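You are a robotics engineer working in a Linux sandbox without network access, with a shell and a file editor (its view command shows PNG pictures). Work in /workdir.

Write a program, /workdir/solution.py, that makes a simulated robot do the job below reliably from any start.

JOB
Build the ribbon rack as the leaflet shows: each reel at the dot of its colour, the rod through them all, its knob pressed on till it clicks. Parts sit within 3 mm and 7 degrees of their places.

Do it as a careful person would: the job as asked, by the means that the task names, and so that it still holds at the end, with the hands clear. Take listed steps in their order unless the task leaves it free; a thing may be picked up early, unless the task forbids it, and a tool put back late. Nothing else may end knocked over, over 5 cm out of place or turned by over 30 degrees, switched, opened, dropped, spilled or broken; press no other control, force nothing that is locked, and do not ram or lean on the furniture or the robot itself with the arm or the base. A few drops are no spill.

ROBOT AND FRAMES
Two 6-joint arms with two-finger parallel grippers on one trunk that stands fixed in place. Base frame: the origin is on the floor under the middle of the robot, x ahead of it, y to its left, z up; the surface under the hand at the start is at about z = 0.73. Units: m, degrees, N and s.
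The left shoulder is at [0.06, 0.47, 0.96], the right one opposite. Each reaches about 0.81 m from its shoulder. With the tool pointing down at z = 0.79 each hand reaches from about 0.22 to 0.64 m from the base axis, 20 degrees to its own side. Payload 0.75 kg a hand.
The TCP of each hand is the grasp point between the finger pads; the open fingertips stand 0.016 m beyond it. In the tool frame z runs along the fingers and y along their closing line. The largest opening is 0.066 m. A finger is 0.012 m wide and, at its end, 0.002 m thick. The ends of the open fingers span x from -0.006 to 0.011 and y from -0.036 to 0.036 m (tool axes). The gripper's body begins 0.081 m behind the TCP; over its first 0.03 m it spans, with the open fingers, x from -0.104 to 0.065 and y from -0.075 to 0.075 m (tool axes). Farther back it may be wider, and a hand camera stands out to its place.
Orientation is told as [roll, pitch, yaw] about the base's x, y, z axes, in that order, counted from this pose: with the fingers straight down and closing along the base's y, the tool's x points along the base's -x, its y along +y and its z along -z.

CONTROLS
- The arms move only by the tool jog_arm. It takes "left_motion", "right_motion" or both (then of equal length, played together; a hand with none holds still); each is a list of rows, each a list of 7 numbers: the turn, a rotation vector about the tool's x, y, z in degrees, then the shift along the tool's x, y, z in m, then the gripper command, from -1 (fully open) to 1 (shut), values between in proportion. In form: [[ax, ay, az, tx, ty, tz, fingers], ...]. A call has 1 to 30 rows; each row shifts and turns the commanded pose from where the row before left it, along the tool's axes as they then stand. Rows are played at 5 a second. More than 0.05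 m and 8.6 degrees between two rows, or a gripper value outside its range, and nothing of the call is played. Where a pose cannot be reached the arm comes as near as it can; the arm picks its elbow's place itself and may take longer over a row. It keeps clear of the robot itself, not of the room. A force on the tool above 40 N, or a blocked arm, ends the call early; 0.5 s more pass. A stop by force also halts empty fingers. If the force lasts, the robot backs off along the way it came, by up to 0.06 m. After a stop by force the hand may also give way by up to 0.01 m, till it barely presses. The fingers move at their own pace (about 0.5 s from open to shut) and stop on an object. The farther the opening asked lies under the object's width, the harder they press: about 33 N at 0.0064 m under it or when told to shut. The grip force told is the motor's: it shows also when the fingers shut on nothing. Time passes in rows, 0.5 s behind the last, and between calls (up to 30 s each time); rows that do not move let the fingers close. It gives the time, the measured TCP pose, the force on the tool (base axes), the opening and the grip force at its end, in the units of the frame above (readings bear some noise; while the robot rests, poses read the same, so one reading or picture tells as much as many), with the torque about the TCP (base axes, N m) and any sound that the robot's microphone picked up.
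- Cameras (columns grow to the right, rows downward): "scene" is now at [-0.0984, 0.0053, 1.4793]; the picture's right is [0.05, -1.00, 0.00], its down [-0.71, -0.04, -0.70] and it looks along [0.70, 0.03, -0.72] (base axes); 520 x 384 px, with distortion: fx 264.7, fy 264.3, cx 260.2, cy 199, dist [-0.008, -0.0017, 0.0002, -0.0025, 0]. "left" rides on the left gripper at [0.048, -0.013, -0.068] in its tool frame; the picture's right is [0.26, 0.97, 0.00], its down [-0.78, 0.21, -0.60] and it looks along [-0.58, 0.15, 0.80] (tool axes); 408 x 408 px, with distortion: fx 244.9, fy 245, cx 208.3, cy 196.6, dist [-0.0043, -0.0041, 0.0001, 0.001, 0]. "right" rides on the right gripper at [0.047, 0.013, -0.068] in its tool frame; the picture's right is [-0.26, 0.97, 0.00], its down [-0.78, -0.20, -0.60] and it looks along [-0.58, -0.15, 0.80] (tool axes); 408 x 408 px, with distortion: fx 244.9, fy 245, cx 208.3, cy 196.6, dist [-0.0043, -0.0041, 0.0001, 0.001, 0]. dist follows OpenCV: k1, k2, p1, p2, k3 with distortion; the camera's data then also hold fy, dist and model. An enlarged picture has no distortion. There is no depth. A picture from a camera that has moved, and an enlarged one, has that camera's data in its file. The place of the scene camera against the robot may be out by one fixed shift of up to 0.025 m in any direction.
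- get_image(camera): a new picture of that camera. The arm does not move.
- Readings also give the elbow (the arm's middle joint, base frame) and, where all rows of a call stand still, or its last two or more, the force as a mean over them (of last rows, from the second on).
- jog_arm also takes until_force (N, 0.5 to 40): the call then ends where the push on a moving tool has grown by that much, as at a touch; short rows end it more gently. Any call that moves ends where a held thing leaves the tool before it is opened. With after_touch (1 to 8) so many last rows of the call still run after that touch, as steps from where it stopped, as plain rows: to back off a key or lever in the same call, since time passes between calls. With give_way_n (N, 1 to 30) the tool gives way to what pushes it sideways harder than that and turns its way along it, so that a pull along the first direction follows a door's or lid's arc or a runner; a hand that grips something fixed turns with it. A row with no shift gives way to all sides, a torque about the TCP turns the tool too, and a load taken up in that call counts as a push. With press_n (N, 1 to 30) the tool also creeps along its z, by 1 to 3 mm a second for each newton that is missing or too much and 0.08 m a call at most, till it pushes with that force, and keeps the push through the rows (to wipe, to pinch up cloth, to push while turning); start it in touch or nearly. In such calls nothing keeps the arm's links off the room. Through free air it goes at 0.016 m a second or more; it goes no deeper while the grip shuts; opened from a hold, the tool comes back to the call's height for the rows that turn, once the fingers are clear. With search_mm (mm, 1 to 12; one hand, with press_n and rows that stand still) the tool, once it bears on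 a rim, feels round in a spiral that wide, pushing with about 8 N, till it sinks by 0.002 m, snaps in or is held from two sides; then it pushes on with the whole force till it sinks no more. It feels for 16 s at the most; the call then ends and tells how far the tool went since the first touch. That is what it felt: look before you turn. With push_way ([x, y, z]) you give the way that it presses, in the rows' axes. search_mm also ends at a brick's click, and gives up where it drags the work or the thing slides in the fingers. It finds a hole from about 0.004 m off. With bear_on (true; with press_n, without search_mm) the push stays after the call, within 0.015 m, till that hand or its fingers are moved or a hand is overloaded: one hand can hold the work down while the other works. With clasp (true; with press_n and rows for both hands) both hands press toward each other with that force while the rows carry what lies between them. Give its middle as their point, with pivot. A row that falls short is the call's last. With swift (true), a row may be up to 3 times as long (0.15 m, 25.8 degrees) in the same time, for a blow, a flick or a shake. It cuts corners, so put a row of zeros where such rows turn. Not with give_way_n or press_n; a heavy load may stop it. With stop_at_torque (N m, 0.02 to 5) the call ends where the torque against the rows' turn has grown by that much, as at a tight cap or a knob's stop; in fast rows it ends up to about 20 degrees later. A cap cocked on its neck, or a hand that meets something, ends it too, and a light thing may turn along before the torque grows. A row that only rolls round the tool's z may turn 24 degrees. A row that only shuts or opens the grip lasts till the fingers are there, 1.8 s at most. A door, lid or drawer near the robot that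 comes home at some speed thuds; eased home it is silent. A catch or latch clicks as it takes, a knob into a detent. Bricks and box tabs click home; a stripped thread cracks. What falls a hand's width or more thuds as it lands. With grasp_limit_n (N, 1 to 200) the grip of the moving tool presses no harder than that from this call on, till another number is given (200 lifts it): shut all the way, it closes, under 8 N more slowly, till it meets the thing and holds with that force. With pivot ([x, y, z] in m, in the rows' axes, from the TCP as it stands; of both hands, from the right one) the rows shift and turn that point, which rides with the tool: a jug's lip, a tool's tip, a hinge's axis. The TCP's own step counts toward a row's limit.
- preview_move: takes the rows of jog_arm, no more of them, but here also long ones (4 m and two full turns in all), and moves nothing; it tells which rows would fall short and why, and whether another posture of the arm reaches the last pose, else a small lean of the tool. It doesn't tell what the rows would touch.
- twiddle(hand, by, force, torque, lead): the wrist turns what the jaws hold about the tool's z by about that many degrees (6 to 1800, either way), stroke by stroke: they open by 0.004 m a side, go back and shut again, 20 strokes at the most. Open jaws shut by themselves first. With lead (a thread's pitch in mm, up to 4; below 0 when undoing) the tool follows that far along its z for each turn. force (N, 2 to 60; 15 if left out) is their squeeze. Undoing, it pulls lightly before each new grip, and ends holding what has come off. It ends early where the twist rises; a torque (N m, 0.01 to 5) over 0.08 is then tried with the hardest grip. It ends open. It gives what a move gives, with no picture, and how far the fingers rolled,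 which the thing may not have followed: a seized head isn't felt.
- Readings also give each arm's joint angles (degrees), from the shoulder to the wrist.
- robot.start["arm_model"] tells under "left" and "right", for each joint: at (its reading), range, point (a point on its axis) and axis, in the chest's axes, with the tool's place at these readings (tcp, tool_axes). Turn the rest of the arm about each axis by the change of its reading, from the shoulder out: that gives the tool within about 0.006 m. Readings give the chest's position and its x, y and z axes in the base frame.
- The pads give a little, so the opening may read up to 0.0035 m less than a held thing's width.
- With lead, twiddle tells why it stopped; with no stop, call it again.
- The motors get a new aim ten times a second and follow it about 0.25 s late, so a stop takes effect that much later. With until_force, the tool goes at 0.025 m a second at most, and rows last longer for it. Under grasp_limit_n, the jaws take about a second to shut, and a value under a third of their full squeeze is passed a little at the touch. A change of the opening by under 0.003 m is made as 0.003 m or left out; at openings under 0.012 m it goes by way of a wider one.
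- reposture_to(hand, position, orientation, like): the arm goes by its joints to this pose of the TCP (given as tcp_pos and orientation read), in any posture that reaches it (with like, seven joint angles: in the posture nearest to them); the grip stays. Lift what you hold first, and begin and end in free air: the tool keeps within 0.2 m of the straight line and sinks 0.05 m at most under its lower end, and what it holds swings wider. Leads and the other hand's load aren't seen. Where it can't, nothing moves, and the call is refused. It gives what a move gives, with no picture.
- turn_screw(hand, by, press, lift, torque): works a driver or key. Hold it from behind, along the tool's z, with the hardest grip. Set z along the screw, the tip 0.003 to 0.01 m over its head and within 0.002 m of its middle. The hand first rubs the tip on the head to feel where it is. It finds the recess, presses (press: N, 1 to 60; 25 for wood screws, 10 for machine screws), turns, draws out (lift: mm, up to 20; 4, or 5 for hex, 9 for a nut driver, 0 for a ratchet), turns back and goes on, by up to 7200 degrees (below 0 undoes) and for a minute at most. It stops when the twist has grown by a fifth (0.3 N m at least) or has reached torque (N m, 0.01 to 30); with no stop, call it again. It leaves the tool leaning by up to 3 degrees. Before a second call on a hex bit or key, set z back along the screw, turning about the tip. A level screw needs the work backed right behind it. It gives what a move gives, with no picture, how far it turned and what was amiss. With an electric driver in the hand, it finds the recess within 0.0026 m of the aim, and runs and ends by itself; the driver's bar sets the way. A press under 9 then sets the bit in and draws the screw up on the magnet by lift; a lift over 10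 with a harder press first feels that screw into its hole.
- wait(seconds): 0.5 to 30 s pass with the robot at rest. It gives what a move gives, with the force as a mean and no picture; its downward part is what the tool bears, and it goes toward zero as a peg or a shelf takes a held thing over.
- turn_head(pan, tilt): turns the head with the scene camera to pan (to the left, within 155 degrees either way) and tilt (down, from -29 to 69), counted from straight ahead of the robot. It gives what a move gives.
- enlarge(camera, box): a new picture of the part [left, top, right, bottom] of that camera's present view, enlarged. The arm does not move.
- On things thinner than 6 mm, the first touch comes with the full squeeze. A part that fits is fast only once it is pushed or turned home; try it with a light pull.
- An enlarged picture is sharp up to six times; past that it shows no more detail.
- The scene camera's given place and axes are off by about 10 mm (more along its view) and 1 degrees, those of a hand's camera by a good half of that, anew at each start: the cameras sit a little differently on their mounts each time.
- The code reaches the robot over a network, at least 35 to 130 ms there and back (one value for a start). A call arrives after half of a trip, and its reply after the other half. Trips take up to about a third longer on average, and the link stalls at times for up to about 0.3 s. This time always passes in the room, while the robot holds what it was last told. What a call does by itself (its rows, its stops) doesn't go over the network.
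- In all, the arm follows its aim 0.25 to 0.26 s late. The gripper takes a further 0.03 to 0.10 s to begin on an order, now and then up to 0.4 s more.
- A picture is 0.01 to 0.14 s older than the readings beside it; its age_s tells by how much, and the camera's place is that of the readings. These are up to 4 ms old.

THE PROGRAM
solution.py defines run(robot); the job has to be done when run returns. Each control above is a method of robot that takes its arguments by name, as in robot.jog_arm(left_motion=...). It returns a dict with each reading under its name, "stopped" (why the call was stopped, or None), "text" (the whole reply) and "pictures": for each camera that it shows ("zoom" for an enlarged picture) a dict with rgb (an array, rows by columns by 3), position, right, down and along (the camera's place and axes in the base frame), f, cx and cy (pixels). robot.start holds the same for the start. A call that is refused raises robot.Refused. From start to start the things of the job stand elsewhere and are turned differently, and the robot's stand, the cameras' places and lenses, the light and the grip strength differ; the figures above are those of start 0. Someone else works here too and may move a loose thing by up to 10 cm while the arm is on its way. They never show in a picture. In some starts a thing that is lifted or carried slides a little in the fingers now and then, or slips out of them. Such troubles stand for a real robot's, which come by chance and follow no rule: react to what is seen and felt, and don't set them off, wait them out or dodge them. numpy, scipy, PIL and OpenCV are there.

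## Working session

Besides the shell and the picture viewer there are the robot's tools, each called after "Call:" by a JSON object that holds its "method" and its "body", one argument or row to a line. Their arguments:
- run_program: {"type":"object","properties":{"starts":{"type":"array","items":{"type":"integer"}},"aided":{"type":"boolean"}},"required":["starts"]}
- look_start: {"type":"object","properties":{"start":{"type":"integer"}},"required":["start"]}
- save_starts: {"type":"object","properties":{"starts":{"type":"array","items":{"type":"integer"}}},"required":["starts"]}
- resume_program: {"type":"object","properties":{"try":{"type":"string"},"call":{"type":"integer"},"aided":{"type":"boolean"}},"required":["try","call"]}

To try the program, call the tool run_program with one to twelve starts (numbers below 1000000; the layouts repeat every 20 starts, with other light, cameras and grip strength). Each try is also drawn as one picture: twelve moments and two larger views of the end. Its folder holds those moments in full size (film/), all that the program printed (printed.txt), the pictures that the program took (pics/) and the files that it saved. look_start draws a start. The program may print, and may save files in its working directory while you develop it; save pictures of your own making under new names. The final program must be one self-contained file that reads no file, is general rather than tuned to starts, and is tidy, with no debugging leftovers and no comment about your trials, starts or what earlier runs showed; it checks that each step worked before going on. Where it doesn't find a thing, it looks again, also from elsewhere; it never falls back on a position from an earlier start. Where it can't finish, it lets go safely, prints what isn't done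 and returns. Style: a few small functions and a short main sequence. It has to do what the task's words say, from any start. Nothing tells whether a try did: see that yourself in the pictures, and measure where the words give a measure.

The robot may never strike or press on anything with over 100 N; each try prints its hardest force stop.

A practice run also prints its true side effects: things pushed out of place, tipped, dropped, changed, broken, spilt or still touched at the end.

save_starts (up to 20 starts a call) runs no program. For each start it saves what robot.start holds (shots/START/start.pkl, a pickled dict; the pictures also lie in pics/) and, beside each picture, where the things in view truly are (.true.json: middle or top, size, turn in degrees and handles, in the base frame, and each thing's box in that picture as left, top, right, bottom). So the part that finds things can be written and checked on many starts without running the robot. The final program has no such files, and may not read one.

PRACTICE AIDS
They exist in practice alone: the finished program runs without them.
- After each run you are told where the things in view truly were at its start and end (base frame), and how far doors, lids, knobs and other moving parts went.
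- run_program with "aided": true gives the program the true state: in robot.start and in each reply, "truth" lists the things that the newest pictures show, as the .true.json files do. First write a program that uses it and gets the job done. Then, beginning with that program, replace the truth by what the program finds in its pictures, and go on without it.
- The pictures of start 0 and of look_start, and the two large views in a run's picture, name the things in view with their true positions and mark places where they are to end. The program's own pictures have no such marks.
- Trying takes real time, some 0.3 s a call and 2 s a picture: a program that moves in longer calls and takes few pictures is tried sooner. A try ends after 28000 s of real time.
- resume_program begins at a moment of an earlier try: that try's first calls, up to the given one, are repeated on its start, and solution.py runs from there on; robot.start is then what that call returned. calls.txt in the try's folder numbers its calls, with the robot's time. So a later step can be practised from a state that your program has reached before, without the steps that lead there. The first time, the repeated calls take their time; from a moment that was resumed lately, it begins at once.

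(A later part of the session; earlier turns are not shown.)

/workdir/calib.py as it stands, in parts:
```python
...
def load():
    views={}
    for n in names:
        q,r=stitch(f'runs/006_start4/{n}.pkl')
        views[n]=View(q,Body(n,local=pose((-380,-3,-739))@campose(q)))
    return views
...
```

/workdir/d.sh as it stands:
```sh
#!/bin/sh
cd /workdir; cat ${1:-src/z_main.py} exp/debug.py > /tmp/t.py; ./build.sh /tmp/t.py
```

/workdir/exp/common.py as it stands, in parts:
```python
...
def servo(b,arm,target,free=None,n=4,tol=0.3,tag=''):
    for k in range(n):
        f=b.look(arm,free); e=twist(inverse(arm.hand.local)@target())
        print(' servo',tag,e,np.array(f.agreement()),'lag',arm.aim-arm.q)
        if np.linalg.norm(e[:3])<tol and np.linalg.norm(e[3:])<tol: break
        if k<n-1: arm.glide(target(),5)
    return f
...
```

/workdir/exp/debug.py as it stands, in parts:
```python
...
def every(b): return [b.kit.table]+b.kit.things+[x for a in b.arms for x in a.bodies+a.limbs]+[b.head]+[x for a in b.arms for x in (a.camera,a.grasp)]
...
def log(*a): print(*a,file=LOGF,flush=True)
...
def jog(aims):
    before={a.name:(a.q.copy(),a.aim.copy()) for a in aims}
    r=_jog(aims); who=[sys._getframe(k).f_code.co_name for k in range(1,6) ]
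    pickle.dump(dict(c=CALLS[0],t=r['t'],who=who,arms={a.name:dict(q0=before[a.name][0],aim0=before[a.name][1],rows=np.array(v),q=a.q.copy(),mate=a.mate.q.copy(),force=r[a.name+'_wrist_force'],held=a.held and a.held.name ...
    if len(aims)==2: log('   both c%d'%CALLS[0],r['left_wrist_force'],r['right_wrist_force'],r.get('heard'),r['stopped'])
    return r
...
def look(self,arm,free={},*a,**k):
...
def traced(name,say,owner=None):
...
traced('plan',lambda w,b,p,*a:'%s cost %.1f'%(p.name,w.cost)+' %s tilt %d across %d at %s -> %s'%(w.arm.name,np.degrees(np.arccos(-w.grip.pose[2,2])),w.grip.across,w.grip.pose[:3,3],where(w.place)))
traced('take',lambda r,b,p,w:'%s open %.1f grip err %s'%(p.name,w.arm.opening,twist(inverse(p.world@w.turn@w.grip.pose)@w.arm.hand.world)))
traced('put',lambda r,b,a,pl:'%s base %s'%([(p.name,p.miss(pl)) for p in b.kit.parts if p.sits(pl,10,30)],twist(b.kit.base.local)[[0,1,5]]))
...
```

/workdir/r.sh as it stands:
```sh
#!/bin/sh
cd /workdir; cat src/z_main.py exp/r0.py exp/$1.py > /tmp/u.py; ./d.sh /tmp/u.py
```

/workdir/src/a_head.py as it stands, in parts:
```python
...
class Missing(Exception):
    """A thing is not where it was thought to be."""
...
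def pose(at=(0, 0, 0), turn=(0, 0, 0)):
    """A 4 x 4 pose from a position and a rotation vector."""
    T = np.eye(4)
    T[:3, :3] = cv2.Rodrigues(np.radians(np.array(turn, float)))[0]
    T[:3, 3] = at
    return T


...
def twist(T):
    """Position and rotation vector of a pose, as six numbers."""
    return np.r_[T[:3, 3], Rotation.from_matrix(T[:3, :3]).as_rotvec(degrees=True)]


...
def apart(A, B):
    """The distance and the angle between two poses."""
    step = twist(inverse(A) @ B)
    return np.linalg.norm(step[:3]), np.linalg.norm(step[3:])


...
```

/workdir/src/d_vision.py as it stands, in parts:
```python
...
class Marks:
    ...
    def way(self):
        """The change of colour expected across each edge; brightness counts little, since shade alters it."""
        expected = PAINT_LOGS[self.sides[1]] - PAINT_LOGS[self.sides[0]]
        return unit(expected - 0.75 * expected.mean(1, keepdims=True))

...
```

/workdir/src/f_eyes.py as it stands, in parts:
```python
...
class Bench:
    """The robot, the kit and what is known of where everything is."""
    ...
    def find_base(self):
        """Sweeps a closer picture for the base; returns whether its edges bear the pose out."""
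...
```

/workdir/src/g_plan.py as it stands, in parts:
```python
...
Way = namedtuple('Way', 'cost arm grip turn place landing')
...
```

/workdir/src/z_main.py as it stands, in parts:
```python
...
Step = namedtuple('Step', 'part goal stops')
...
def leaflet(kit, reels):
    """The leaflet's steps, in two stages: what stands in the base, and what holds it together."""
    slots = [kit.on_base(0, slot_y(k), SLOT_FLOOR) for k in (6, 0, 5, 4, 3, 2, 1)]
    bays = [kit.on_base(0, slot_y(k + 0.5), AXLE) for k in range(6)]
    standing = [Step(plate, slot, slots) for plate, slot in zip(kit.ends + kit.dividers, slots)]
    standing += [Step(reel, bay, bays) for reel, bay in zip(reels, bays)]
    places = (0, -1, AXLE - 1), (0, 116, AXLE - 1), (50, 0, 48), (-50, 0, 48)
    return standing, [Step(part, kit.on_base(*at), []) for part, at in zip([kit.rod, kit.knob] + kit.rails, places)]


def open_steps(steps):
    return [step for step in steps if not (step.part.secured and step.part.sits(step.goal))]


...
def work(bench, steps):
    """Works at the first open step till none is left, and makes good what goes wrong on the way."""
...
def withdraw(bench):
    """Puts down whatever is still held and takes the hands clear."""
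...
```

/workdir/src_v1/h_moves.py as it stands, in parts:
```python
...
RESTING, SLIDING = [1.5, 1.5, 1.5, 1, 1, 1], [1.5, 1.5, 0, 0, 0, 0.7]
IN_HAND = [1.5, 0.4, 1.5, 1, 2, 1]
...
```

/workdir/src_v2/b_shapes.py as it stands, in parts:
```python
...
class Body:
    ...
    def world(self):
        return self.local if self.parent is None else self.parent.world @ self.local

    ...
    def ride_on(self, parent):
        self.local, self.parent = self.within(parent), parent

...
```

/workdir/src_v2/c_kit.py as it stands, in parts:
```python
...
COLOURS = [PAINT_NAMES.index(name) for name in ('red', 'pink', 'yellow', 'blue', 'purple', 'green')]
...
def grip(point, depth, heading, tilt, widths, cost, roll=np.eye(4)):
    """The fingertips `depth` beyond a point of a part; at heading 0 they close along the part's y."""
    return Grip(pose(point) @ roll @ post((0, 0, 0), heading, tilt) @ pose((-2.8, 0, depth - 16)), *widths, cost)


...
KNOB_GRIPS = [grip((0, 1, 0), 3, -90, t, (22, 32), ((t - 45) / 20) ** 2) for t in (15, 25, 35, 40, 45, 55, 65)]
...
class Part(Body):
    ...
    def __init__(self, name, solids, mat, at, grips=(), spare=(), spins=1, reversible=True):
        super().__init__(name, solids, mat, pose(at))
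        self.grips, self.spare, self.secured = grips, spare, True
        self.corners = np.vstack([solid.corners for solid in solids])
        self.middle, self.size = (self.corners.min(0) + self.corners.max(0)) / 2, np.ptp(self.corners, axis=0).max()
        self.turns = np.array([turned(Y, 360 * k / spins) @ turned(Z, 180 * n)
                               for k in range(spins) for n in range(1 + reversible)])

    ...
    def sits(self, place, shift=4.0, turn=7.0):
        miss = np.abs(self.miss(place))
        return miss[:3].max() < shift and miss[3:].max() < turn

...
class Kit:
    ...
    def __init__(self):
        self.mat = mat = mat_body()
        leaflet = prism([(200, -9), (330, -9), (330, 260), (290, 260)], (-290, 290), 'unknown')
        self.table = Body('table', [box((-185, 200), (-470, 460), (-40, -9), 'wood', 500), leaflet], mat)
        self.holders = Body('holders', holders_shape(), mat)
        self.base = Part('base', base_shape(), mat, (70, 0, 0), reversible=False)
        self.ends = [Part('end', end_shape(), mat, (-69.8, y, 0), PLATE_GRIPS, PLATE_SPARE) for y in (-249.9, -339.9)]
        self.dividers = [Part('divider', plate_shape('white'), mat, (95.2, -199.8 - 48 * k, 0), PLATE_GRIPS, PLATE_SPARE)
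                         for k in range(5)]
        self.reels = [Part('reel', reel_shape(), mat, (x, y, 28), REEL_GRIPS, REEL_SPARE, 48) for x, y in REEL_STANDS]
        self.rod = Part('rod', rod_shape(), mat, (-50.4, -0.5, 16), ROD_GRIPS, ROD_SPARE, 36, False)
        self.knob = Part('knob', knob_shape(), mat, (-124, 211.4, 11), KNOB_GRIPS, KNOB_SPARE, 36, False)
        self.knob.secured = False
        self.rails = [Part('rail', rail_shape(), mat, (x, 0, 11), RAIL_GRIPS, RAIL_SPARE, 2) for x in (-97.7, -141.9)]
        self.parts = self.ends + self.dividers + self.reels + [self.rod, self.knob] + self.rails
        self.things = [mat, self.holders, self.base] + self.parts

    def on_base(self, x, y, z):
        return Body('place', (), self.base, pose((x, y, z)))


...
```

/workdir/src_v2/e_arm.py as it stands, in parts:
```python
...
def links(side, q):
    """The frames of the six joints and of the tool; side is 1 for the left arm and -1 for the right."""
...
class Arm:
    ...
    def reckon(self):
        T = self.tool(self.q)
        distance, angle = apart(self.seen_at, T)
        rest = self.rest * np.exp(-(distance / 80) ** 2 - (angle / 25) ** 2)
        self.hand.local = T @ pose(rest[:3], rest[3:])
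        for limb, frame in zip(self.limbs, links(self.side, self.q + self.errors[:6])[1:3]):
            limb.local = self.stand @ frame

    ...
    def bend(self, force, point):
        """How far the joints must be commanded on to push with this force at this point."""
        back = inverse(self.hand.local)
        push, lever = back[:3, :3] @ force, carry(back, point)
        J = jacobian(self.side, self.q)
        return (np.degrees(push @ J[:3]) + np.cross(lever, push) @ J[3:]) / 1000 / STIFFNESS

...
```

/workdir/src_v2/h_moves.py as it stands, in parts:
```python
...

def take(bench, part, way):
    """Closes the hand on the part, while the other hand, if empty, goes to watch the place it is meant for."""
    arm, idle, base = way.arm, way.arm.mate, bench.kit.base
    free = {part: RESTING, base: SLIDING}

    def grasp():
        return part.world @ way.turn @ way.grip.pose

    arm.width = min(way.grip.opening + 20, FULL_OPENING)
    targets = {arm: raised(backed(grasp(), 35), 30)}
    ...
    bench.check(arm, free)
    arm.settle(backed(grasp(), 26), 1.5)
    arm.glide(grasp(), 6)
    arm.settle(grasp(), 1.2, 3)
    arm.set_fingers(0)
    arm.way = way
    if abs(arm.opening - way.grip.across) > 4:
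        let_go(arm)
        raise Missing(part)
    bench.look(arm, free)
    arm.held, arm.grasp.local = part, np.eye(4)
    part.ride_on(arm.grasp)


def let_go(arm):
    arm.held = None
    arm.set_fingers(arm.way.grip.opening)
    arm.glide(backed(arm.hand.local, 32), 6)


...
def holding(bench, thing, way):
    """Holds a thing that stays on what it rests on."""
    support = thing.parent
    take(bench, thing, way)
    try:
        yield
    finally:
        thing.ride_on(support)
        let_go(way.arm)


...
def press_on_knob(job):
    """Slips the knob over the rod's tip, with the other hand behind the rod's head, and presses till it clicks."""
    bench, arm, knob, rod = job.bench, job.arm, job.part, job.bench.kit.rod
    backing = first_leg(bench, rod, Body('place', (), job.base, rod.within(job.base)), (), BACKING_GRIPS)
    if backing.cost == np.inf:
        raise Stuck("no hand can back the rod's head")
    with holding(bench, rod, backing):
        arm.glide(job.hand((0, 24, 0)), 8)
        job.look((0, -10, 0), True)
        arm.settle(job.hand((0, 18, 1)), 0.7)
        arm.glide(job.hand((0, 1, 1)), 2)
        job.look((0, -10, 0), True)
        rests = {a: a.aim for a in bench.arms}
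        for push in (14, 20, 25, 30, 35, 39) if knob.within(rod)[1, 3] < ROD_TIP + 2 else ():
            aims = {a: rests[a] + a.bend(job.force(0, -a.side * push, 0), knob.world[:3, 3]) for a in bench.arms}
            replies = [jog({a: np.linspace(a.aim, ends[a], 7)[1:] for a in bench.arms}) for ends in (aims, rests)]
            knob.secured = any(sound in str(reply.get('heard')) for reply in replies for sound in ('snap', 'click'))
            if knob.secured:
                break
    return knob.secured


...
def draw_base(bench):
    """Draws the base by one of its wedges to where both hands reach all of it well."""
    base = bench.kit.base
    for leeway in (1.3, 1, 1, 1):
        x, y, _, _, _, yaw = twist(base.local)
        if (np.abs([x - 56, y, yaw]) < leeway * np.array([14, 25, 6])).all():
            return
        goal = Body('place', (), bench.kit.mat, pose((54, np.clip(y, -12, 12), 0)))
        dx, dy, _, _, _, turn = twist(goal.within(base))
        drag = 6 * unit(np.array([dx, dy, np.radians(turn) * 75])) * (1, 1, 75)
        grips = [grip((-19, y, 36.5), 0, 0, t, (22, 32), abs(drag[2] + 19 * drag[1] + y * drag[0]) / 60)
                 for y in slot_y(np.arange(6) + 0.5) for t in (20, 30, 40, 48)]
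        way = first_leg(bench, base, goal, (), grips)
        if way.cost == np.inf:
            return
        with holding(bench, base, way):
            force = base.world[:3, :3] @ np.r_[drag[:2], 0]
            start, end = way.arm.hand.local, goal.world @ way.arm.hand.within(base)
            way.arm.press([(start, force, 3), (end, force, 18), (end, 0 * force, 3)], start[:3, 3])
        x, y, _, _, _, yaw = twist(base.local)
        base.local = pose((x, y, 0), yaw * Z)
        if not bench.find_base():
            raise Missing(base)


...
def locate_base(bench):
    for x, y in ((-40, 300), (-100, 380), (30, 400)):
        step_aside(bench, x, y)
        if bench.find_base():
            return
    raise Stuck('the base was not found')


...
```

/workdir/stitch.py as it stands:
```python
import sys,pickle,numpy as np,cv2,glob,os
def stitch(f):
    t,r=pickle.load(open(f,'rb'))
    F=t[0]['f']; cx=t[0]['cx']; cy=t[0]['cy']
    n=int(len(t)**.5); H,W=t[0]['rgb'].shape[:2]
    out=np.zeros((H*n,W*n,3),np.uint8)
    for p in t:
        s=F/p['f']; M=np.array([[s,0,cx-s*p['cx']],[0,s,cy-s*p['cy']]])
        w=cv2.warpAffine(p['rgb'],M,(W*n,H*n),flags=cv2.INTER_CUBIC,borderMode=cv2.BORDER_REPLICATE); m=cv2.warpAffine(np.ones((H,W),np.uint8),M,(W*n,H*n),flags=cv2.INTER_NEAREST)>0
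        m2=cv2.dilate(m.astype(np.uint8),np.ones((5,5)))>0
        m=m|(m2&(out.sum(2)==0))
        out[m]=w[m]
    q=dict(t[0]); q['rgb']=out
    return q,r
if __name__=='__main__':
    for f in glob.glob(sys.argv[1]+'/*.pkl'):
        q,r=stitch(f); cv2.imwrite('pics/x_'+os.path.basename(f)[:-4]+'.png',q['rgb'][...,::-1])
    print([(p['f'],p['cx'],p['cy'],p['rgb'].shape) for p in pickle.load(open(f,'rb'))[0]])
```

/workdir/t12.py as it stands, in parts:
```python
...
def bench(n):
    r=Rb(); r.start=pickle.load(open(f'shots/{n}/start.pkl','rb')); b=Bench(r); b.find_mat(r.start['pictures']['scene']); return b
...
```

```bash
cd /workdir; grep -v '^  s' runs/027_start5/log.txt | cut -c1-260
```

```text
find_mat c5 2s True [432.4 -21.3   1.9]
find_base c6 4s True [104.7  60.4  -5.8]
calibrate c8 6s True [ 50.5 -10.7 -71.4]
calibrate c15 16s True [ 51.8   5.6 -71.2]
find_base c21 25s True [104.9  60.2  -5.8]
name_colours c24 28s ['red', 'pink', 'yellow', 'blue', 'purple', 'green']
name_colours c30 35s ['purple', 'red', 'green', 'yellow', 'blue', 'pink']
take c41 47s base open 21.7 grip err [ 0.0  0.0  0.2 -0.2 -0.4 -0.1]
find_base c45 63s False [60.9 19.2  0.8]
!! draw_base c45 63s Missing base
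find_base c50 71s True [64.3 18.2 -1.6]
plan c50 71s end cost 8.8 right tilt 42 across 6 at [-8.6  0.0 43.8] -> base [ 0.0  0.0 20.0  0.0  0.0  0.0]
take c62 85s end open 4.9 grip err [ 1.0  0.2  0.6  0.9  0.3 -0.6]
put c82 122s [('end', array([ 0.3, -0.5, -0.4, -0.9,  0.1, -0.4]))] base [64.2 17.9 -1.6]
plan c82 122s end cost 3.7 left tilt 42 across 6 at [-8.6  0.0 43.8] -> base [  0.0 102.0  20.0   0.0   0.0   0.0]
take c97 140s end open 4.9 grip err [ 1.5  0.0  1.3 -0.1  0.2  0.4]
put c119 176s [('end', array([ 0.1,  0.1,  0.0,  0.1, -0.0,  0.5]))] base [62.2 20.3 -1.2]
plan c119 177s end cost 5.2 right tilt 10 across 6 at [-0.0  0.0 46.2] -> base [   0.0 -102.0   20.0    0.0    0.0    0.0]
take c135 193s end open 5.3 grip err [-2.3 -0.2 -2.0 -0.3 -0.3 -0.2]
put c153 228s [('end', array([ 0.4,  0.0, -0.1, -0.0, -0.0, -0.1]))] base [62.0 20.1 -1.1]
plan c153 228s divider cost 8.2 right tilt 50 across 6 at [-10.5   0.0  42.4] -> base [ 0.0  0.0 20.0  0.0  0.0  0.0]
take c165 241s divider open 4.9 grip err [ 0.0 -0.3  0.3 -0.3  0.1  0.1]
put c187 279s [('divider', array([ 0.3,  0.3, -0.1,  0.1, -0.0, -0.4]))] base [62.2 20.0 -1.1]
plan c187 279s divider cost 3.6 left tilt 42 across 6 at [-8.6  0.0 43.8] -> base [ 0.0 68.0 20.0  0.0  0.0  0.0]
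take c199 296s divider open 4.9 grip err [ 0.7 -0.1  0.1 -0.2  0.0  0.3]
put c220 333s [('divider', array([ 0.3, -0.1, -0.1, -0.0, -0.1,  0.2]))] base [62.1 20.7 -1.2]
plan c220 334s divider cost 6.3 right tilt 50 across 6 at [-10.5   0.0  42.4] -> base [ 0.0 34.0 20.0  0.0  0.0  0.0]
take c233 352s divider open 4.9 grip err [-0.5 -0.4  0.2 -0.6  0.2  0.3]
put c255 392s [('divider', array([ 0.3,  0.4, -0.2,  0.1, -0.1, -0.2]))] base [62.4 20.3 -1.0]
plan c255 392s divider cost 5.6 right tilt 50 across 6 at [-10.5   0.0  42.4] -> base [ 0.0  0.0 20.0  0.0  0.0  0.0]
take c272 407s divider open 4.9 grip err [-1.7 -0.4 -1.0 -0.8  0.3  0.5]
put c294 448s [('divider', array([ 0.4,  0.2, -0.1,  0.1, -0.2, -0.1]))] base [62.2 20.1 -1.1]
plan c294 449s divider cost 4.8 right tilt 19 across 6 at [-2.8  0.0 46.0] -> base [  0.0 -34.0  20.0   0.0   0.0   0.0]
take c310 463s divider open 5.3 grip err [-0.6 -0.5  0.8 -0.8 -0.2  0.6]
put c332 506s [('divider', array([ 0.6,  0.6, -0.1,  0.2, -0.4,  0.3]))] base [62.2 20.0 -1.1]
plan c332 506s divider cost 4.3 right tilt 19 across 6 at [-2.8  0.0 46.0] -> base [  0.0 -68.0  20.0   0.0   0.0   0.0]
take c347 519s divider open 5.3 grip err [-0.5 -0.4 -0.7 -0.9  0.1  0.5]
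put c368 561s [('divider', array([ 0.5,  0.3, -0.1, -0.2, -0.2, -0.2]))] base [62.1 20.0 -1.1]
plan c368 561s reel cost 6.3 left tilt 32 across 54 at [0.0 6.6 5.3] -> base [  0.0 -85.0  60.0   0.0   0.0   0.0]
take c384 581s reel open 54.7 grip err [ 0.3  0.1 -0.0  0.3  0.1  0.1]
put c410 616s [('reel', array([-0.7, -0.9, -0.1, -0.1,  0.1,  0.1]))] base [62.3 20.1 -1.2]
plan c410 616s reel cost 4.6 left tilt 24 across 54 at [-0.0 -0.7  8.4] -> base [  0.0 -51.0  60.0   0.0   0.0   0.0]
take c422 628s reel open 54.3 grip err [ 0.7  0.2 -1.1  0.8 -0.3 -0.2]
put c449 671s [('reel', array([-0.6,  1.5, -0.4,  0.1, -0.2,  0.0]))] base [62.5 20.4 -1.1]
plan c449 671s reel cost 3.5 left tilt 24 across 54 at [-0.0 -0.7  8.4] -> base [  0.0 -17.0  60.0   0.0   0.0   0.0]
take c466 688s reel open 54.3 grip err [-1.0 -0.1 -0.5 -0.6 -0.0  0.5]
put c492 729s [('reel', array([ 0.9, -1.1, -0.2,  0.1,  0.3,  0.0]))] base [62.4 20.4 -1.1]
plan c492 729s reel cost 3.1 left tilt 15 across 54 at [0.0 0.5 8.5] -> base [ 0.0 17.0 60.0  0.0  0.0  0.0]
take c508 747s reel open 54.3 grip err [ 0.4  0.0 -0.5  0.3  0.0 -0.0]
put c535 789s [('reel', array([ 0.2, -0.9, -0.0, -0.1,  0.3, -0.0]))] base [62.5 20.4 -1.1]
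plan c535 789s reel cost 2.9 left tilt 15 across 54 at [0.0 0.5 8.5] -> base [ 0.0 51.0 60.0  0.0  0.0  0.0]
take c545 800s reel open 54.7 grip err [ 0.0 -0.1 -0.2 -0.3 -0.2 -0.1]
put c567 831s [('reel', array([-0.3,  1.2, -0.0,  0.0, -1.1, -0.1]))] base [62.5 20.2 -1.1]
plan c567 832s reel cost 2.6 left tilt 15 across 54 at [0.0 0.5 8.5] -> base [ 0.0 85.0 60.0  0.0  0.0  0.0]
take c578 846s reel open 54.3 grip err [ 0.3  0.1 -0.1  0.6  0.0 -0.2]
put c604 889s [('reel', array([ 0.6, -0.8, -0.2, -0.1, -0.3, -0.1]))] base [62.4 20.2 -1.1]
inspect c612 897s ok
work c612 897s ok
plan c612 897s rod cost 2.8 right tilt 25 across 22 at [  -0.0 -116.3    9.3] -> base [ 0.0 -1.0 59.0  0.0  0.0  0.0]
take c622 911s rod open 20.5 grip err [ 0.3  0.0  0.3  0.2  0.2 -0.1]
put c677 1059s [('rod', array([ 1.0, -0.1,  0.9,  0.5, -0.1,  0.0]))] base [62.4 20.1 -1.2]
plan c677 1059s knob cost 5.1 left tilt 40 across 22 at [-0.0  7.2 11.8] -> base [  0.0 116.0  59.0   0.0   0.0   0.0]
take c686 1072s knob open 20.9 grip err [ 0.4  0.0  0.0 -0.1  0.2  0.1]
take c703 1102s rod open 20.5 grip err [ 0.4  0.0  0.4 -0.1  0.1  0.0]
   both c717 [-1.2, 15.2, 1.6] [-0.1, -14.5, 0.1] None None
   both c718 [-1.5, 1.8, 1.6] [-0.5, -0.1, 0.5] None None
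   both c719 [1.6, 21.1, 1.5] [0.4, -22.4, 0.7] None None
   both c720 [-1.6, 2.8, 1.1] [-1.7, -2.2, 0.0] None None
   TEXT 721 heard: snap
   both c721 [0.1, 23.0, 0.7] [0.2, -24.1, -0.3] snap None
   TEXT 722 stopped in row 1 (left hand): the arm was blocked; the commanded pose is now the measured one
   both c722 [-1.7, 0.1, 0.3] [-1.0, -0.6, 0.7] None stopped in row 1 (left hand): the arm was blocked; the commanded pose is now the measured one
put c728 1184s [('knob', array([ 0.5,  0.2,  0.2, -0.2,  0.3,  0.3]))] base [62.3 20.2 -1.1]
plan c728 1184s rod cost 3.0 right tilt 25 across 22 at [  -0.0 -116.3    9.3] -> base [ 0.0 -1.0 59.0  0.0  0.0  0.0]
take c738 1199s rod open 20.5 grip err [ 0.1 -0.0 -0.0  0.2 -0.2  0.0]
   TEXT 739 heard: pop
!! put c745 1403s Missing base
   TEXT 749 heard: thud, thud
find_base c750 1559s False [62.3 20.0 -1.1]
find_base c753 1613s False [62.3 20.0 -1.1]
   TEXT 755 stopped in row 7 (right hand): the held thing left the tool; the commanded pose is now the measured one
!! locate_part c799 1829s Stuck the rod was not found
!! locate_part c841 2014s Stuck the rod was not found
!! locate_part c885 2178s Stuck the rod was not found
!! locate_part c927 2343s Stuck the rod was not found
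!! work c927 2343s Stuck the rod was not found
END c929 2356s
```

View /workdir/runs/027_start5/film.png

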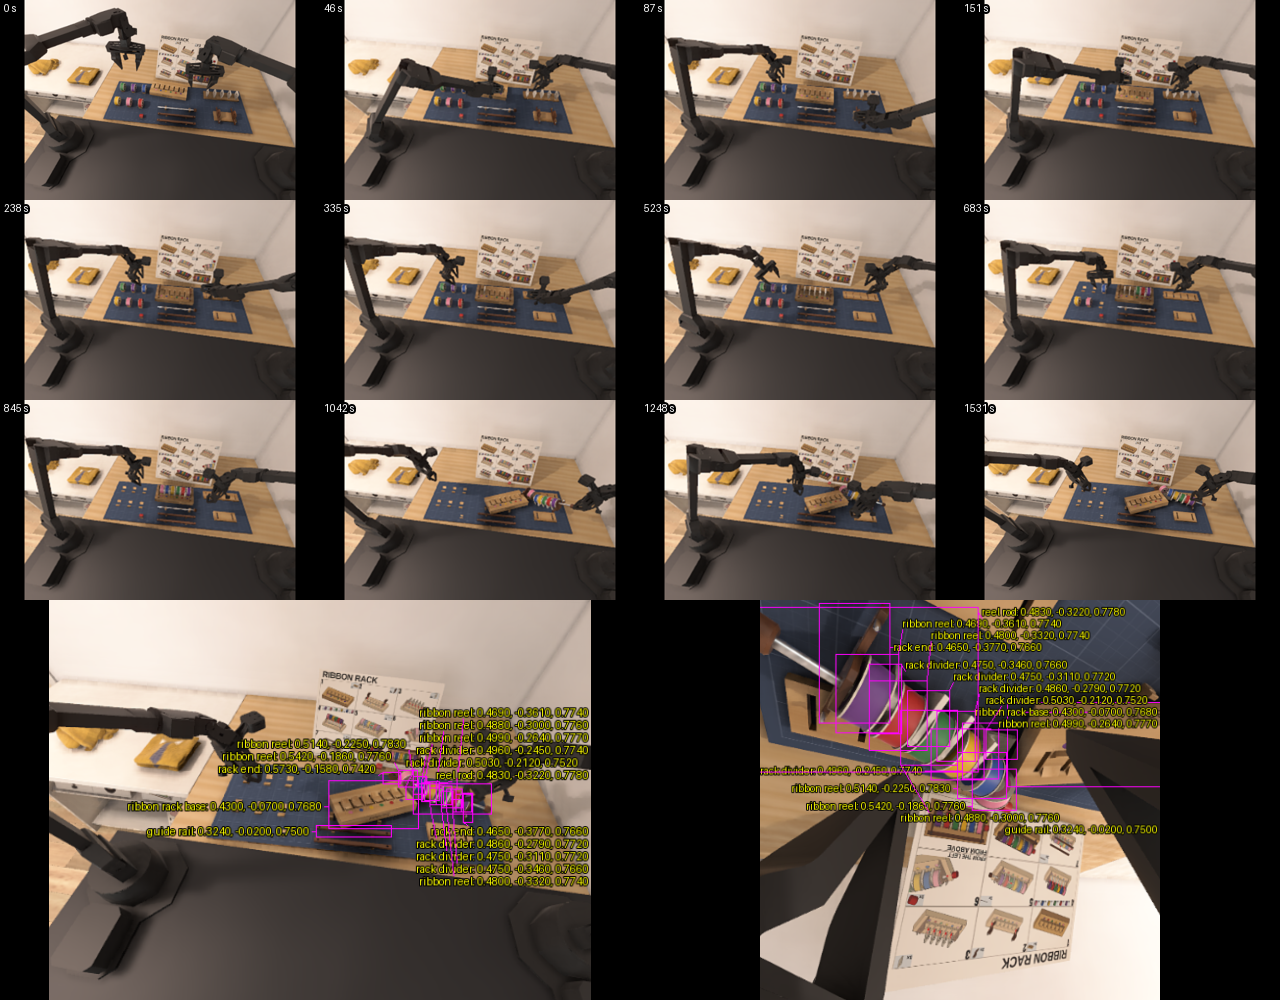

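```bash
cd /workdir && awk '/plan c612/,/find_base c750/' runs/027_start5/log.txt | cut -c1-220; awk '/take c41/,/plan c50/' runs/027_start5/log.txt | cut -c1-220
```

```text
plan c612 897s rod cost 2.8 right tilt 25 across 22 at [  -0.0 -116.3    9.3] -> base [ 0.0 -1.0 59.0  0.0  0.0  0.0]
  s142 c615 take l 0.88 | hand 0.6/0.2 | base 0.1/0.0 (0.97 159)
  s143 c616 take r 0.85 | hand 0.7/0.2 | rod 0.7/0.1 (0.93 75) | base 0.4/0.1 (0.94 156)
  s144 c618 take r 0.87 | hand 0.6/0.1 | rod 0.3/0.0 (0.90 71) | base 0.2/0.0 (0.97 76)
  s145 c622 take r 0.85 | hand 0.4/0.0 | rod 0.7/0.5 (0.72 57) | base 0.2/0.0 (1.00 48)
take c622 911s rod open 20.5 grip err [ 0.3  0.0  0.3  0.2  0.2 -0.1]
  s146 c628 attempt r 0.93 | hand 1.0/0.2 | grasp 0.4/0.2 (0.76 329) | base 0.2/0.0 (1.00 29) miss [  -1.5 -259.1   15.7    0.9    0.3    0.4]
  s147 c630 thread_rod l 0.93 | hand 0.5/0.1
  s148 c634 thread_rod r 0.92 | hand 0.2/0.1 | grasp 0.3/0.0 (0.81 372) | base 0.1/0.0 (0.98 286) miss [  -2.8 -232.8    1.9    0.5    0.1    0.3]
  s149 c640 thread_rod r 0.93 | hand 0.3/0.1 | grasp 0.2/0.2 (0.80 343) | base 0.0/0.0 (0.97 298) miss [   0.1 -229.1    1.3   -0.3   -0.2    0.0]
  s150 c644 thread_rod r 0.90 | hand 0.1/0.0 | grasp 0.1/0.0 (0.79 328) | base 0.0/0.1 (0.96 340) miss [  -0.1 -217.1    1.4    0.1   -0.2    0.1]
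  s151 c648 thread_rod r 0.91 | hand 0.2/0.1 | grasp 0.2/0.1 (0.76 325) | base 0.0/0.0 (0.98 354) miss [   0.0 -184.2    1.7   -0.2    0.1   -0.1]
  s152 c650 thread_rod l 0.88 | hand 0.5/0.2
  s153 c654 thread_rod r 0.91 | hand 0.3/0.1 | grasp 0.1/0.4 (0.75 268) | base 0.0/0.0 (0.97 353) miss [  -0.2 -149.9    1.6    0.2    0.4    0.2]
  s154 c658 thread_rod r 0.91 | hand 0.2/0.1 | grasp 0.1/0.4 (0.71 231) | base 0.0/0.0 (0.98 365) miss [   0.4 -116.1    1.0    0.1   -0.2    0.0]
  s155 c662 thread_rod r 0.88 | hand 0.5/0.1 | grasp 0.3/0.5 (0.67 175) | base 0.0/0.0 (0.97 412) miss [  0.2 -82.9   1.3   0.5  -0.1   0.1]
  s156 c666 thread_rod r 0.87 | hand 0.2/0.1 | grasp 0.3/0.9 (0.69 121) | base 0.0/0.0 (0.98 490) miss [ -0.9 -48.7   2.4   0.7  -0.0   0.1]
  s157 c670 thread_rod r 0.87 | hand 0.3/0.0 | grasp 0.1/0.2 (0.53 68) | base 0.0/0.0 (0.95 519) miss [  0.5 -14.8   0.3  -0.3  -0.3   0.0]
  s158 c673 thread_rod r 0.82 | hand 0.2/0.2 | grasp 0.2/0.6 (0.27 15) | base 0.0/0.0 (0.99 310) miss [ 0.9 -0.0  0.9  0.4 -0.1 -0.0]
  s159 c677 put r 0.82 | hand 0.2/0.2 | rod 0.1/0.1 (1.00 14) | base 0.0/0.0 (0.98 373)
put c677 1059s [('rod', array([ 1.0, -0.1,  0.9,  0.5, -0.1,  0.0]))] base [62.4 20.1 -1.2]
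plan c677 1059s knob cost 5.1 left tilt 40 across 22 at [-0.0  7.2 11.8] -> base [  0.0 116.0  59.0   0.0   0.0   0.0]
  s160 c680 take r 0.80 | hand 0.9/0.0 | base 0.4/0.0 (1.00 206)
  s161 c681 take l 0.84 | hand 0.9/0.3 | knob 0.5/0.4 (1.00 21) | base 0.3/0.0 (0.98 63)
  s162 c683 take l 0.87 | hand 0.3/0.1 | knob 0.2/0.1 (1.00 24) | base 0.2/0.0 (0.97 34)
  s163 c686 take l 0.76 | hand 0.4/0.2 | knob 0.3/0.1 (0.60 30) | base 0.2/0.1 (1.00 21)
take c686 1072s knob open 20.9 grip err [ 0.4  0.0  0.0 -0.1  0.2  0.1]
  s164 c692 attempt l 0.83 | hand 0.1/0.2 | grasp 0.2/0.2 (0.64 96) | base 0.5/0.0 (0.96 280) miss [-3.3 40.5 14.4  0.0  0.9  0.1]
  s165 c694 take r 0.78 | hand 0.6/0.1 | rod 0.1/0.0 (0.00 0) | base 0.4/0.1 (0.97 68)
  s166 c696 take r 0.81 | hand 0.3/0.1 | rod 0.1/0.1 (0.00 0) | base 0.5/0.1 (1.00 78)
  s167 c703 take r 0.84 | hand 0.1/0.1 | rod 0.2/0.1 (0.12 16) | base 0.1/0.1 (1.00 66)
take c703 1102s rod open 20.5 grip err [ 0.4  0.0  0.4 -0.1  0.1  0.0]
  s168 c707 press_on_knob l 0.85 | hand 0.2/0.0 | grasp 0.1/0.4 (0.67 69) | base 0.4/0.1 (0.97 335) miss [-0.4 24.9 -2.9 -0.6  0.6  0.2]
  s169 c716 press_on_knob l 0.86 | hand 0.5/0.1 | grasp 0.1/0.2 (0.72 67) | base 0.1/0.0 (0.96 411) miss [-0.1  2.1  0.9  0.2  0.0  0.0]
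   both c717 [-1.2, 15.2, 1.6] [-0.1, -14.5, 0.1] None None
   both c718 [-1.5, 1.8, 1.6] [-0.5, -0.1, 0.5] None None
   both c719 [1.6, 21.1, 1.5] [0.4, -22.4, 0.7] None None
   both c720 [-1.6, 2.8, 1.1] [-1.7, -2.2, 0.0] None None
   TEXT 721 heard: snap
   both c721 [0.1, 23.0, 0.7] [0.2, -24.1, -0.3] snap None
   TEXT 722 stopped in row 1 (left hand): the arm was blocked; the commanded pose is now the measured one
   both c722 [-1.7, 0.1, 0.3] [-1.0, -0.6, 0.7] None stopped in row 1 (left hand): the arm was blocked; the commanded pose is now the measured one
  s170 c728 put l 0.85 | hand 0.2/0.1 | knob 0.5/0.1 (0.86 44) | base 0.1/0.0 (0.99 156)
put c728 1184s [('knob', array([ 0.5,  0.2,  0.2, -0.2,  0.3,  0.3]))] base [62.3 20.2 -1.1]
plan c728 1184s rod cost 3.0 right tilt 25 across 22 at [  -0.0 -116.3    9.3] -> base [ 0.0 -1.0 59.0  0.0  0.0  0.0]
  s171 c731 take l 0.90 | hand 0.4/0.2 | base 0.1/0.0 (0.98 167)
  s172 c732 take r 0.80 | hand 0.5/0.2 | rod 1.6/0.9 (0.69 13) | base 0.3/0.1 (0.97 179)
  s173 c734 take r 0.77 | hand 0.4/0.1 | rod 0.2/0.0 (1.00 3) | base 0.2/0.0 (0.98 139)
  s174 c738 take r 0.78 | hand 0.3/0.1 | rod 0.6/0.1 (0.36 14) | base 0.1/0.1 (1.00 133)
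take c738 1199s rod open 20.5 grip err [ 0.1 -0.0 -0.0  0.2 -0.2  0.0]
   TEXT 739 heard: pop
  s175 c744 attempt r 0.36 | hand 0.0/0.0 | grasp 0.1/0.1 (0.06 322) | base 0.0/0.0 (0.01 78) miss [  -4.9 -253.2   12.1    0.7    0.4    1.0]
!! put c745 1403s Missing base
   TEXT 749 heard: thud, thud
find_base c750 1559s False [62.3 20.0 -1.1]
take c41 47s base open 21.7 grip err [ 0.0  0.0  0.2 -0.2 -0.4 -0.1]
find_base c45 63s False [60.9 19.2  0.8]
!! draw_base c45 63s Missing base
find_base c50 71s True [64.3 18.2 -1.6]
plan c50 71s end cost 8.8 right tilt 42 across 6 at [-8.6  0.0 43.8] -> base [ 0.0  0.0 20.0  0.0  0.0  0.0]
```

```bash
cd /workdir && cat exp/r0.py; grep -n 'inspect' runs/027_start5/log.txt | cut -c1-900; cat > t25.py <<'E'
from dev import *
f=open('runs/027_start5/jogs.pkl','rb'); J=[]
while True:
    try: J.append(pickle.load(f))
    except EOFError: break
for j in J:
    if 714<=j['c']<=724:
        for n,a in j['arms'].items():
            s=1 if n=='left' else -1
            print(j['c'],j['t'],n,'lag q',a['rows'][-1]-a['q'],'tcp',np.array(apart(links(s,a['rows'][-1])[-1],links(s,a['q'])[-1])),a['force'])
import collections
tt=collections.Counter(); cc=collections.Counter()
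for a,b in zip(J,J[1:]):
    if b['c']>728: break
    k=[w for w in b['who'] if w not in('play','follow','jog','<listcomp>')][:2]; k=' '.join(k)
    tt[k]+=b['t']-a['t']; cc[k]+=1
for k,v in tt.most_common(): print('%-40s %5.0f s %4d'%(k,v,cc[k]))
E
python3 t25.py; sed -n 715,724p runs/027_start5/calls.txt | cut -c1-300
```

```text
def resumed(robot,rod=False):
    bench=Bench(robot); kit=bench.kit
    for reel, colour in zip(kit.reels, COLOURS): reel.shape(reel_shape(colour))
    reels = [kit.reels[k] for k in (4, 0, 5, 2, 3, 1)]
    kit.base.shape(base_shape([COLOURS[kit.reels.index(r)] for r in reels]))
    for p,k in zip(kit.ends+kit.dividers,(6,0,5,4,3,2,1)): p.parent,p.local=kit.base,slot(k)
    for k,p in enumerate(reels): p.parent,p.local=kit.base,bay(k)
    if rod:
        for p,y in ((kit.rod,-1),(kit.knob,116)): p.parent,p.local=kit.base,pose((0,y,59))
    for arm in bench.arms:
        robot.jog_arm(**{arm.name+'_motion':[[0,0,0,0,0,-0.03,-1]]*3}); arm.take_reading(robot.wait(seconds=0.5)); arm.aim=arm.q.copy(); arm.camera.first=arm.camera.view()
    survey(bench)
    return bench
196:  s140 c609 inspect r 0.93 | hand 0.8/0.1 | base 0.1/0.0 (0.92 178)
197:  s141 c612 inspect l 0.88 | hand 0.9/0.1 | base 0.1/0.0 (0.96 746) | end 0.2/0.3 (0.86 151) | end 0.3/0.1 (0.86 177) | divider 0.3/0.1 (0.75 8) | divider 0.1/0.3 (0.80 41) | divider 0.4/0.1 (0.64 25) | divider 0.2/0.1 (0.78 9) | divider 0.4/0.2 (0.82 17) | reel 0.1/0.3 (0.76 139) | reel 0.2/0.1 (0.78 116) | reel 0.2/0.1 (0.73 98) | reel 0.3/0.3 (0.89 83) | reel 0.3/0.7 (0.77 96) | reel 0.3/0.1 (0.84 102)
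198:inspect c612 897s ok
717 972.6 left lag q [ 4.39  0.46 -0.61  1.94  0.32 -0.08] tcp [44.37  3.8 ] [-1.2, 15.2, 1.6]
717 972.6 right lag q [ 4.21 -0.08 -0.21  1.64  0.69 -0.28] tcp [42.33  3.97] [-0.1, -14.5, 0.1]
718 974.5 left lag q [ 0.3   0.46 -0.11  0.09 -0.34 -0.06] tcp [4.28 0.18] [-1.5, 1.8, 1.6]
718 974.5 right lag q [ 0.03 -0.    0.07  0.38 -0.03 -0.07] tcp [0.66 0.32] [-0.5, -0.1, 0.5]
719 976.4 left lag q [ 6.18  0.29 -0.75  2.58  0.45 -0.07] tcp [62.46  5.38] [1.6, 21.1, 1.5]
719 976.4 right lag q [ 6.08 -0.11 -0.42  1.91  0.87 -0.03] tcp [60.66  5.67] [0.4, -22.4, 0.7]
720 978.2 left lag q [ 0.37  0.36 -0.02 -0.03 -0.43  0.  ] tcp [4.28 0.29] [-1.6, 2.8, 1.1]
720 978.2 right lag q [ 0.05  0.01 -0.01  0.15  0.01 -0.11] tcp [0.64 0.12] [-1.7, -2.2, 0.0]
721 980.0 left lag q [ 7.63  0.15 -0.66  2.98  0.34  0.06] tcp [76.64  6.45] [0.1, 23.0, 0.7]
721 980.0 right lag q [ 7.6  -0.11 -0.57  2.04  1.06 -0.13] tcp [75.78  7.27] [0.2, -24.1, -0.3]
722 980.7 left lag q [ 0.26  0.37 -0.05 -0.57 -0.11  0.08] tcp [4.52 0.74] [-1.7, 0.1, 0.3]
722 980.7 right lag q [ 0.01  0.06 -0.02 -0.15  0.03 -0.18] tcp [0.84 0.29] [-1.0, -0.6, 0.7]
723 982.0 right lag q [ 0.   -0.01  0.   -0.01  0.    0.01] tcp [0.1 0. ] [0.1, 0.1, 0.1]
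724 984.0 right lag q [-0.3  -1.07  0.52 -0.38  0.    0.05] tcp [6.94 0.56] [1.9, 0.9, -1.0]
travel travel_both                         215 s   51
glide settle                               185 s  157
travel attempt                              91 s   20
glide take                                  81 s   38
glide lift                                  68 s   38
glide lower_reel                            51 s   24
set_fingers let_go                          48 s   19
press lower_plate                           47 s    9
glide thread_rod                            40 s    9
glide let_go                                38 s   19
glide lower_plate                           27 s    9
set_fingers take                            26 s   19
travel survey                               23 s    5
press_on_knob attempt                       13 s    6
travel name_colours                         11 s    3
travel thread_rod                            8 s    2
press draw_base                              6 s    1
glide press_on_knob                          5 s    2
715 968.4 s enlarge
716 968.5 s enlarge
717 972.6 s jog_arm
718 974.5 s jog_arm
719 976.4 s jog_arm
720 978.2 s jog_arm
721 980.0 s jog_arm
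722 980.7 s jog_arm
723 982.0 s jog_arm
724 984.0 s jog_arm
```

```bash
cd /workdir && python3 - <<'E'
import re
p='src/h_moves.py'; s=open(p).read()
s=s.replace('''def take(bench, part, way):
    """Closes the hand on the part, while the other hand, if empty, goes to watch the place it is meant for."""''','''def grasp(bench, part, way):
    """Closes the hand on the part, while the other hand, if empty, goes to watch the place it is meant for."""''')
s=s.replace('''    def grasp():
        return part.world @ way.turn @ way.grip.pose
''','''    def target():
        return part.world @ way.turn @ way.grip.pose
''')
s=s.replace('grasp()','target()')
s=s.replace('''        raise Missing(part)
    bench.look(arm, free)
    arm.held, arm.grasp.local = part, np.eye(4)
    part.ride_on(arm.grasp)
''','''        raise Missing(part)


def take(bench, part, way):
    grasp(bench, part, way)
    bench.look(way.arm, {part: RESTING, bench.kit.base: SLIDING})
    way.arm.held, way.arm.grasp.local = part, np.eye(4)
    part.ride_on(way.arm.grasp)
''')
s=s.replace('''    support = thing.parent
    take(bench, thing, way)
    try:
        yield
    finally:
        thing.ride_on(support)
        let_go(way.arm)''','''    grasp(bench, thing, way)
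    try:
        yield
    finally:
        let_go(way.arm)''')
s=s.replace('''        x, y, _, _, _, yaw = twist(base.local)
        base.local = pose((x, y, 0), yaw * Z)
        if not bench.find_base():
            raise Missing(base)''','''            base.local = goal.local
        locate_base(bench)''')
s=s.replace('''            knob.secured = any(sound in str(reply.get('heard')) for reply in replies for sound in ('snap', 'click'))
            if knob.secured:
                break
    return knob.secured''','''            knob.clicked = any(sound in str(reply.get('heard')) for reply in replies for sound in ('snap', 'click'))
            if knob.clicked:
                break
    return knob.clicked''')
open(p,'w').write(s)
p='src/c_kit.py'; s=open(p).read()
s=s.replace("self.grips, self.spare, self.secured = grips, spare, True","self.grips, self.spare = grips, spare")
s=s.replace("self.knob.secured = False","self.knob.clicked = False")
open(p,'w').write(s)
p='src/z_main.py'; s=open(p).read()
s=s.replace('''    """The leaflet's steps, in two stages: what stands in the base, and what holds it together."""''','''    """The leaflet's steps in three stages; each stage locks in the parts of the one before."""''')
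s=s.replace('''    return standing, [Step(part, kit.on_base(*at), []) for part, at in zip([kit.rod, kit.knob] + kit.rails, places)]''','''    rod, *closing = (Step(part, kit.on_base(*at), []) for part, at in zip([kit.rod, kit.knob] + kit.rails, places))
    return standing, [rod], closing''')
s=s.replace("if not (step.part.secured and step.part.sits(step.goal))]","if not getattr(step.part, 'clicked', step.part.sits(step.goal))]")
open(p,'w').write(s)
p='exp/debug.py'; s=open(p).read()
s=s.replace("traced('take',","traced('grasp',")
open(p,'w').write(s)
E
cat > exp/r0.py <<'E'

def resumed(robot,run,n,call,shut=()):
    import glob
    def load(name):
        f=open(glob.glob(f'/workdir/runs/{run}*/{name}.pkl')[0],'rb'); out=[]
        while True:
            try: out.append(pickle.load(f))
            except EOFError: return out
    b=Bench(robot); E=every(b); s=[s for s in load('states') if s['n']==n][0]
    for x,T,p,ps in zip(E,s['post'],s['parent'],s['paints']):
        if not any(x in a.bodies+a.limbs for a in b.arms): x.local=T.copy(); x.parent=E[p] if p>=0 else None
        for so,q in zip(x.solids,ps): so.paint=q
    for a,e,h in zip(b.arms,s['errors'],s['held']):
        a.errors=e.copy(); a.doubt=np.diag([.1,.1,.1,.2,.2,.3,1,1,.5,.1])**2; a.held=E[h] if h>=0 else None; a.reckon()
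        js=[j['arms'][a.name] for j in load('jogs') if j['c']<=call and a.name in j['arms']]
        if js and np.abs(js[-1]['rows'][-1]-a.q).max()<3: a.aim=js[-1]['rows'][-1].copy()
        a.width=0 if a.held or a.name in shut else a.opening
    return b
def reels_of(kit):
    dots=[s for s in kit.base.solids if s.paint in COLOURS]
    return [[r for r in kit.reels if any(s.paint==d.paint for s in r.solids)][0] for d in dots]
E
cat > exp/r1.py <<'E'

def run(robot):
    b=resumed(robot,'027',169,722,('left','right')); kit=b.kit; knob=kit.knob
    for a in b.arms: a.aim=a.q.copy()
    kit.rod.parent,kit.rod.local=kit.base,pose((0.5,-1,59.5)); b.right.held=None
    def push(F,n,hold=0,**k):
        rests={a:a.aim for a in b.arms}
        aims={a:rests[a]+a.bend(kit.base.world[:3,:3]@(0,-a.side*F,0),knob.world[:3,3]) for a in b.arms}
        log('PUSH',F,n,hold)
        r=jog({a:np.vstack([np.linspace(a.aim,aims[a],n+1)[1:]]+[aims[a]]*hold) for a in b.arms}); log('  t',r['t'],[a.aim-a.q for a in b.arms])
        r=jog({a:np.linspace(a.aim,rests[a],4)[1:] for a in b.arms}); log('  t',r['t'])
        b.look(b.left,{b.left.grasp:IN_HAND,kit.base:SLIDING}); log('  base',twist(kit.base.local))
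    for F,n in ((25,6),(28,6),(31,6),(31,3),(35,3),(39,3),(39,4)): push(F,n)
    for a in b.arms: a.way=Way(0,a,KNOB_GRIPS[0],None,None,None)
    let_go(b.right); knob.parent,knob.local=kit.base,pose((0.5,116,59.5)); let_go(b.left); knob.clicked=True
    stages=leaflet(kit,reels_of(kit))
    work(b,stages[2]); withdraw(b)
E
sed -i 's#^cd /workdir; cat src/z_main.py#cd /workdir; cat src/z_main.py#' r.sh; ./r.sh r1
```

```text
(no output)
```

Call:
{"method": "resume_program", "body": {
  "try": "027_start5",
  "call": 722
}}

```text
start 5: the program ran to its end; ended at 1164 s after 140 calls; force stops 0; side effects: none; picture: runs/028_start5/film.png
truly, at the start (base frame, m): ribbon rack base middle [0.524, 0.048, 0.759], turned -94.0 degrees; rack end middle [0.361, -0.269, 0.766], turned -88.0 degrees; rack end middle [0.364, -0.359, 0.766], turned -88.0 degrees; rack divider middle [0.524, -0.213, 0.766], turned -88.0 degrees; rack divider middle [0.525, -0.261, 0.766], turned -88.0 degrees; rack divider middle [0.527, -0.309, 0.766], turned -88.0 degrees; rack divider middle [0.529, -0.357, 0.766], turned -88.0 degrees; rack divider middle [0.531, -0.405, 0.766], turned -88.0 degrees; ribbon reel middle [0.37, 0.287, 0.767], turned 2.0 degrees; ribbon reel middle [0.497, 0.217, 0.767], turned 2.0 degrees; ribbon reel middle [0.367, 0.362, 0.767], turned 2.0 degrees; ribbon reel middle [0.492, 0.367, 0.767], turned 2.0 degrees; ribbon reel middle [0.372, 0.212, 0.767], turned 2.0 degrees; ribbon reel middle [0.495, 0.292, 0.767], turned 2.0 degrees; reel rod middle [0.371, -0.019, 0.755], turned -178.0 degrees; guide rail middle [0.324, -0.02, 0.75], turned -88.0 degrees
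truly, at the end (base frame, m): ribbon rack base middle [0.483, 0.006, 0.759], turned -89.0 degrees; rack end middle [0.481, 0.108, 0.786], turned -89.0 degrees; rack end middle [0.485, -0.096, 0.786], turned -89.0 degrees; rack divider middle [0.481, 0.073, 0.786], turned -89.0 degrees; rack divider middle [0.482, 0.039, 0.786], turned -89.0 degrees; rack divider middle [0.482, 0.005, 0.786], turned -89.0 degrees; rack divider middle [0.483, -0.029, 0.786], turned -89.0 degrees; rack divider middle [0.484, -0.062, 0.786], turned -89.0 degrees; ribbon reel middle [0.482, 0.088, 0.799], turned -179.0 degrees; ribbon reel middle [0.482, 0.058, 0.799], turned 1.0 degrees; ribbon reel middle [0.483, 0.022, 0.799], turned -179.0 degrees; ribbon reel middle [0.484, -0.013, 0.799], turned 1.0 degrees; ribbon reel middle [0.483, -0.044, 0.799], turned 1.0 degrees; ribbon reel middle [0.484, -0.079, 0.799], turned 1.0 degrees; reel rod middle [0.483, 0.005, 0.798], turned -179.0 degrees; guide rail middle [0.532, 0.007, 0.787], turned -89.0 degrees
```

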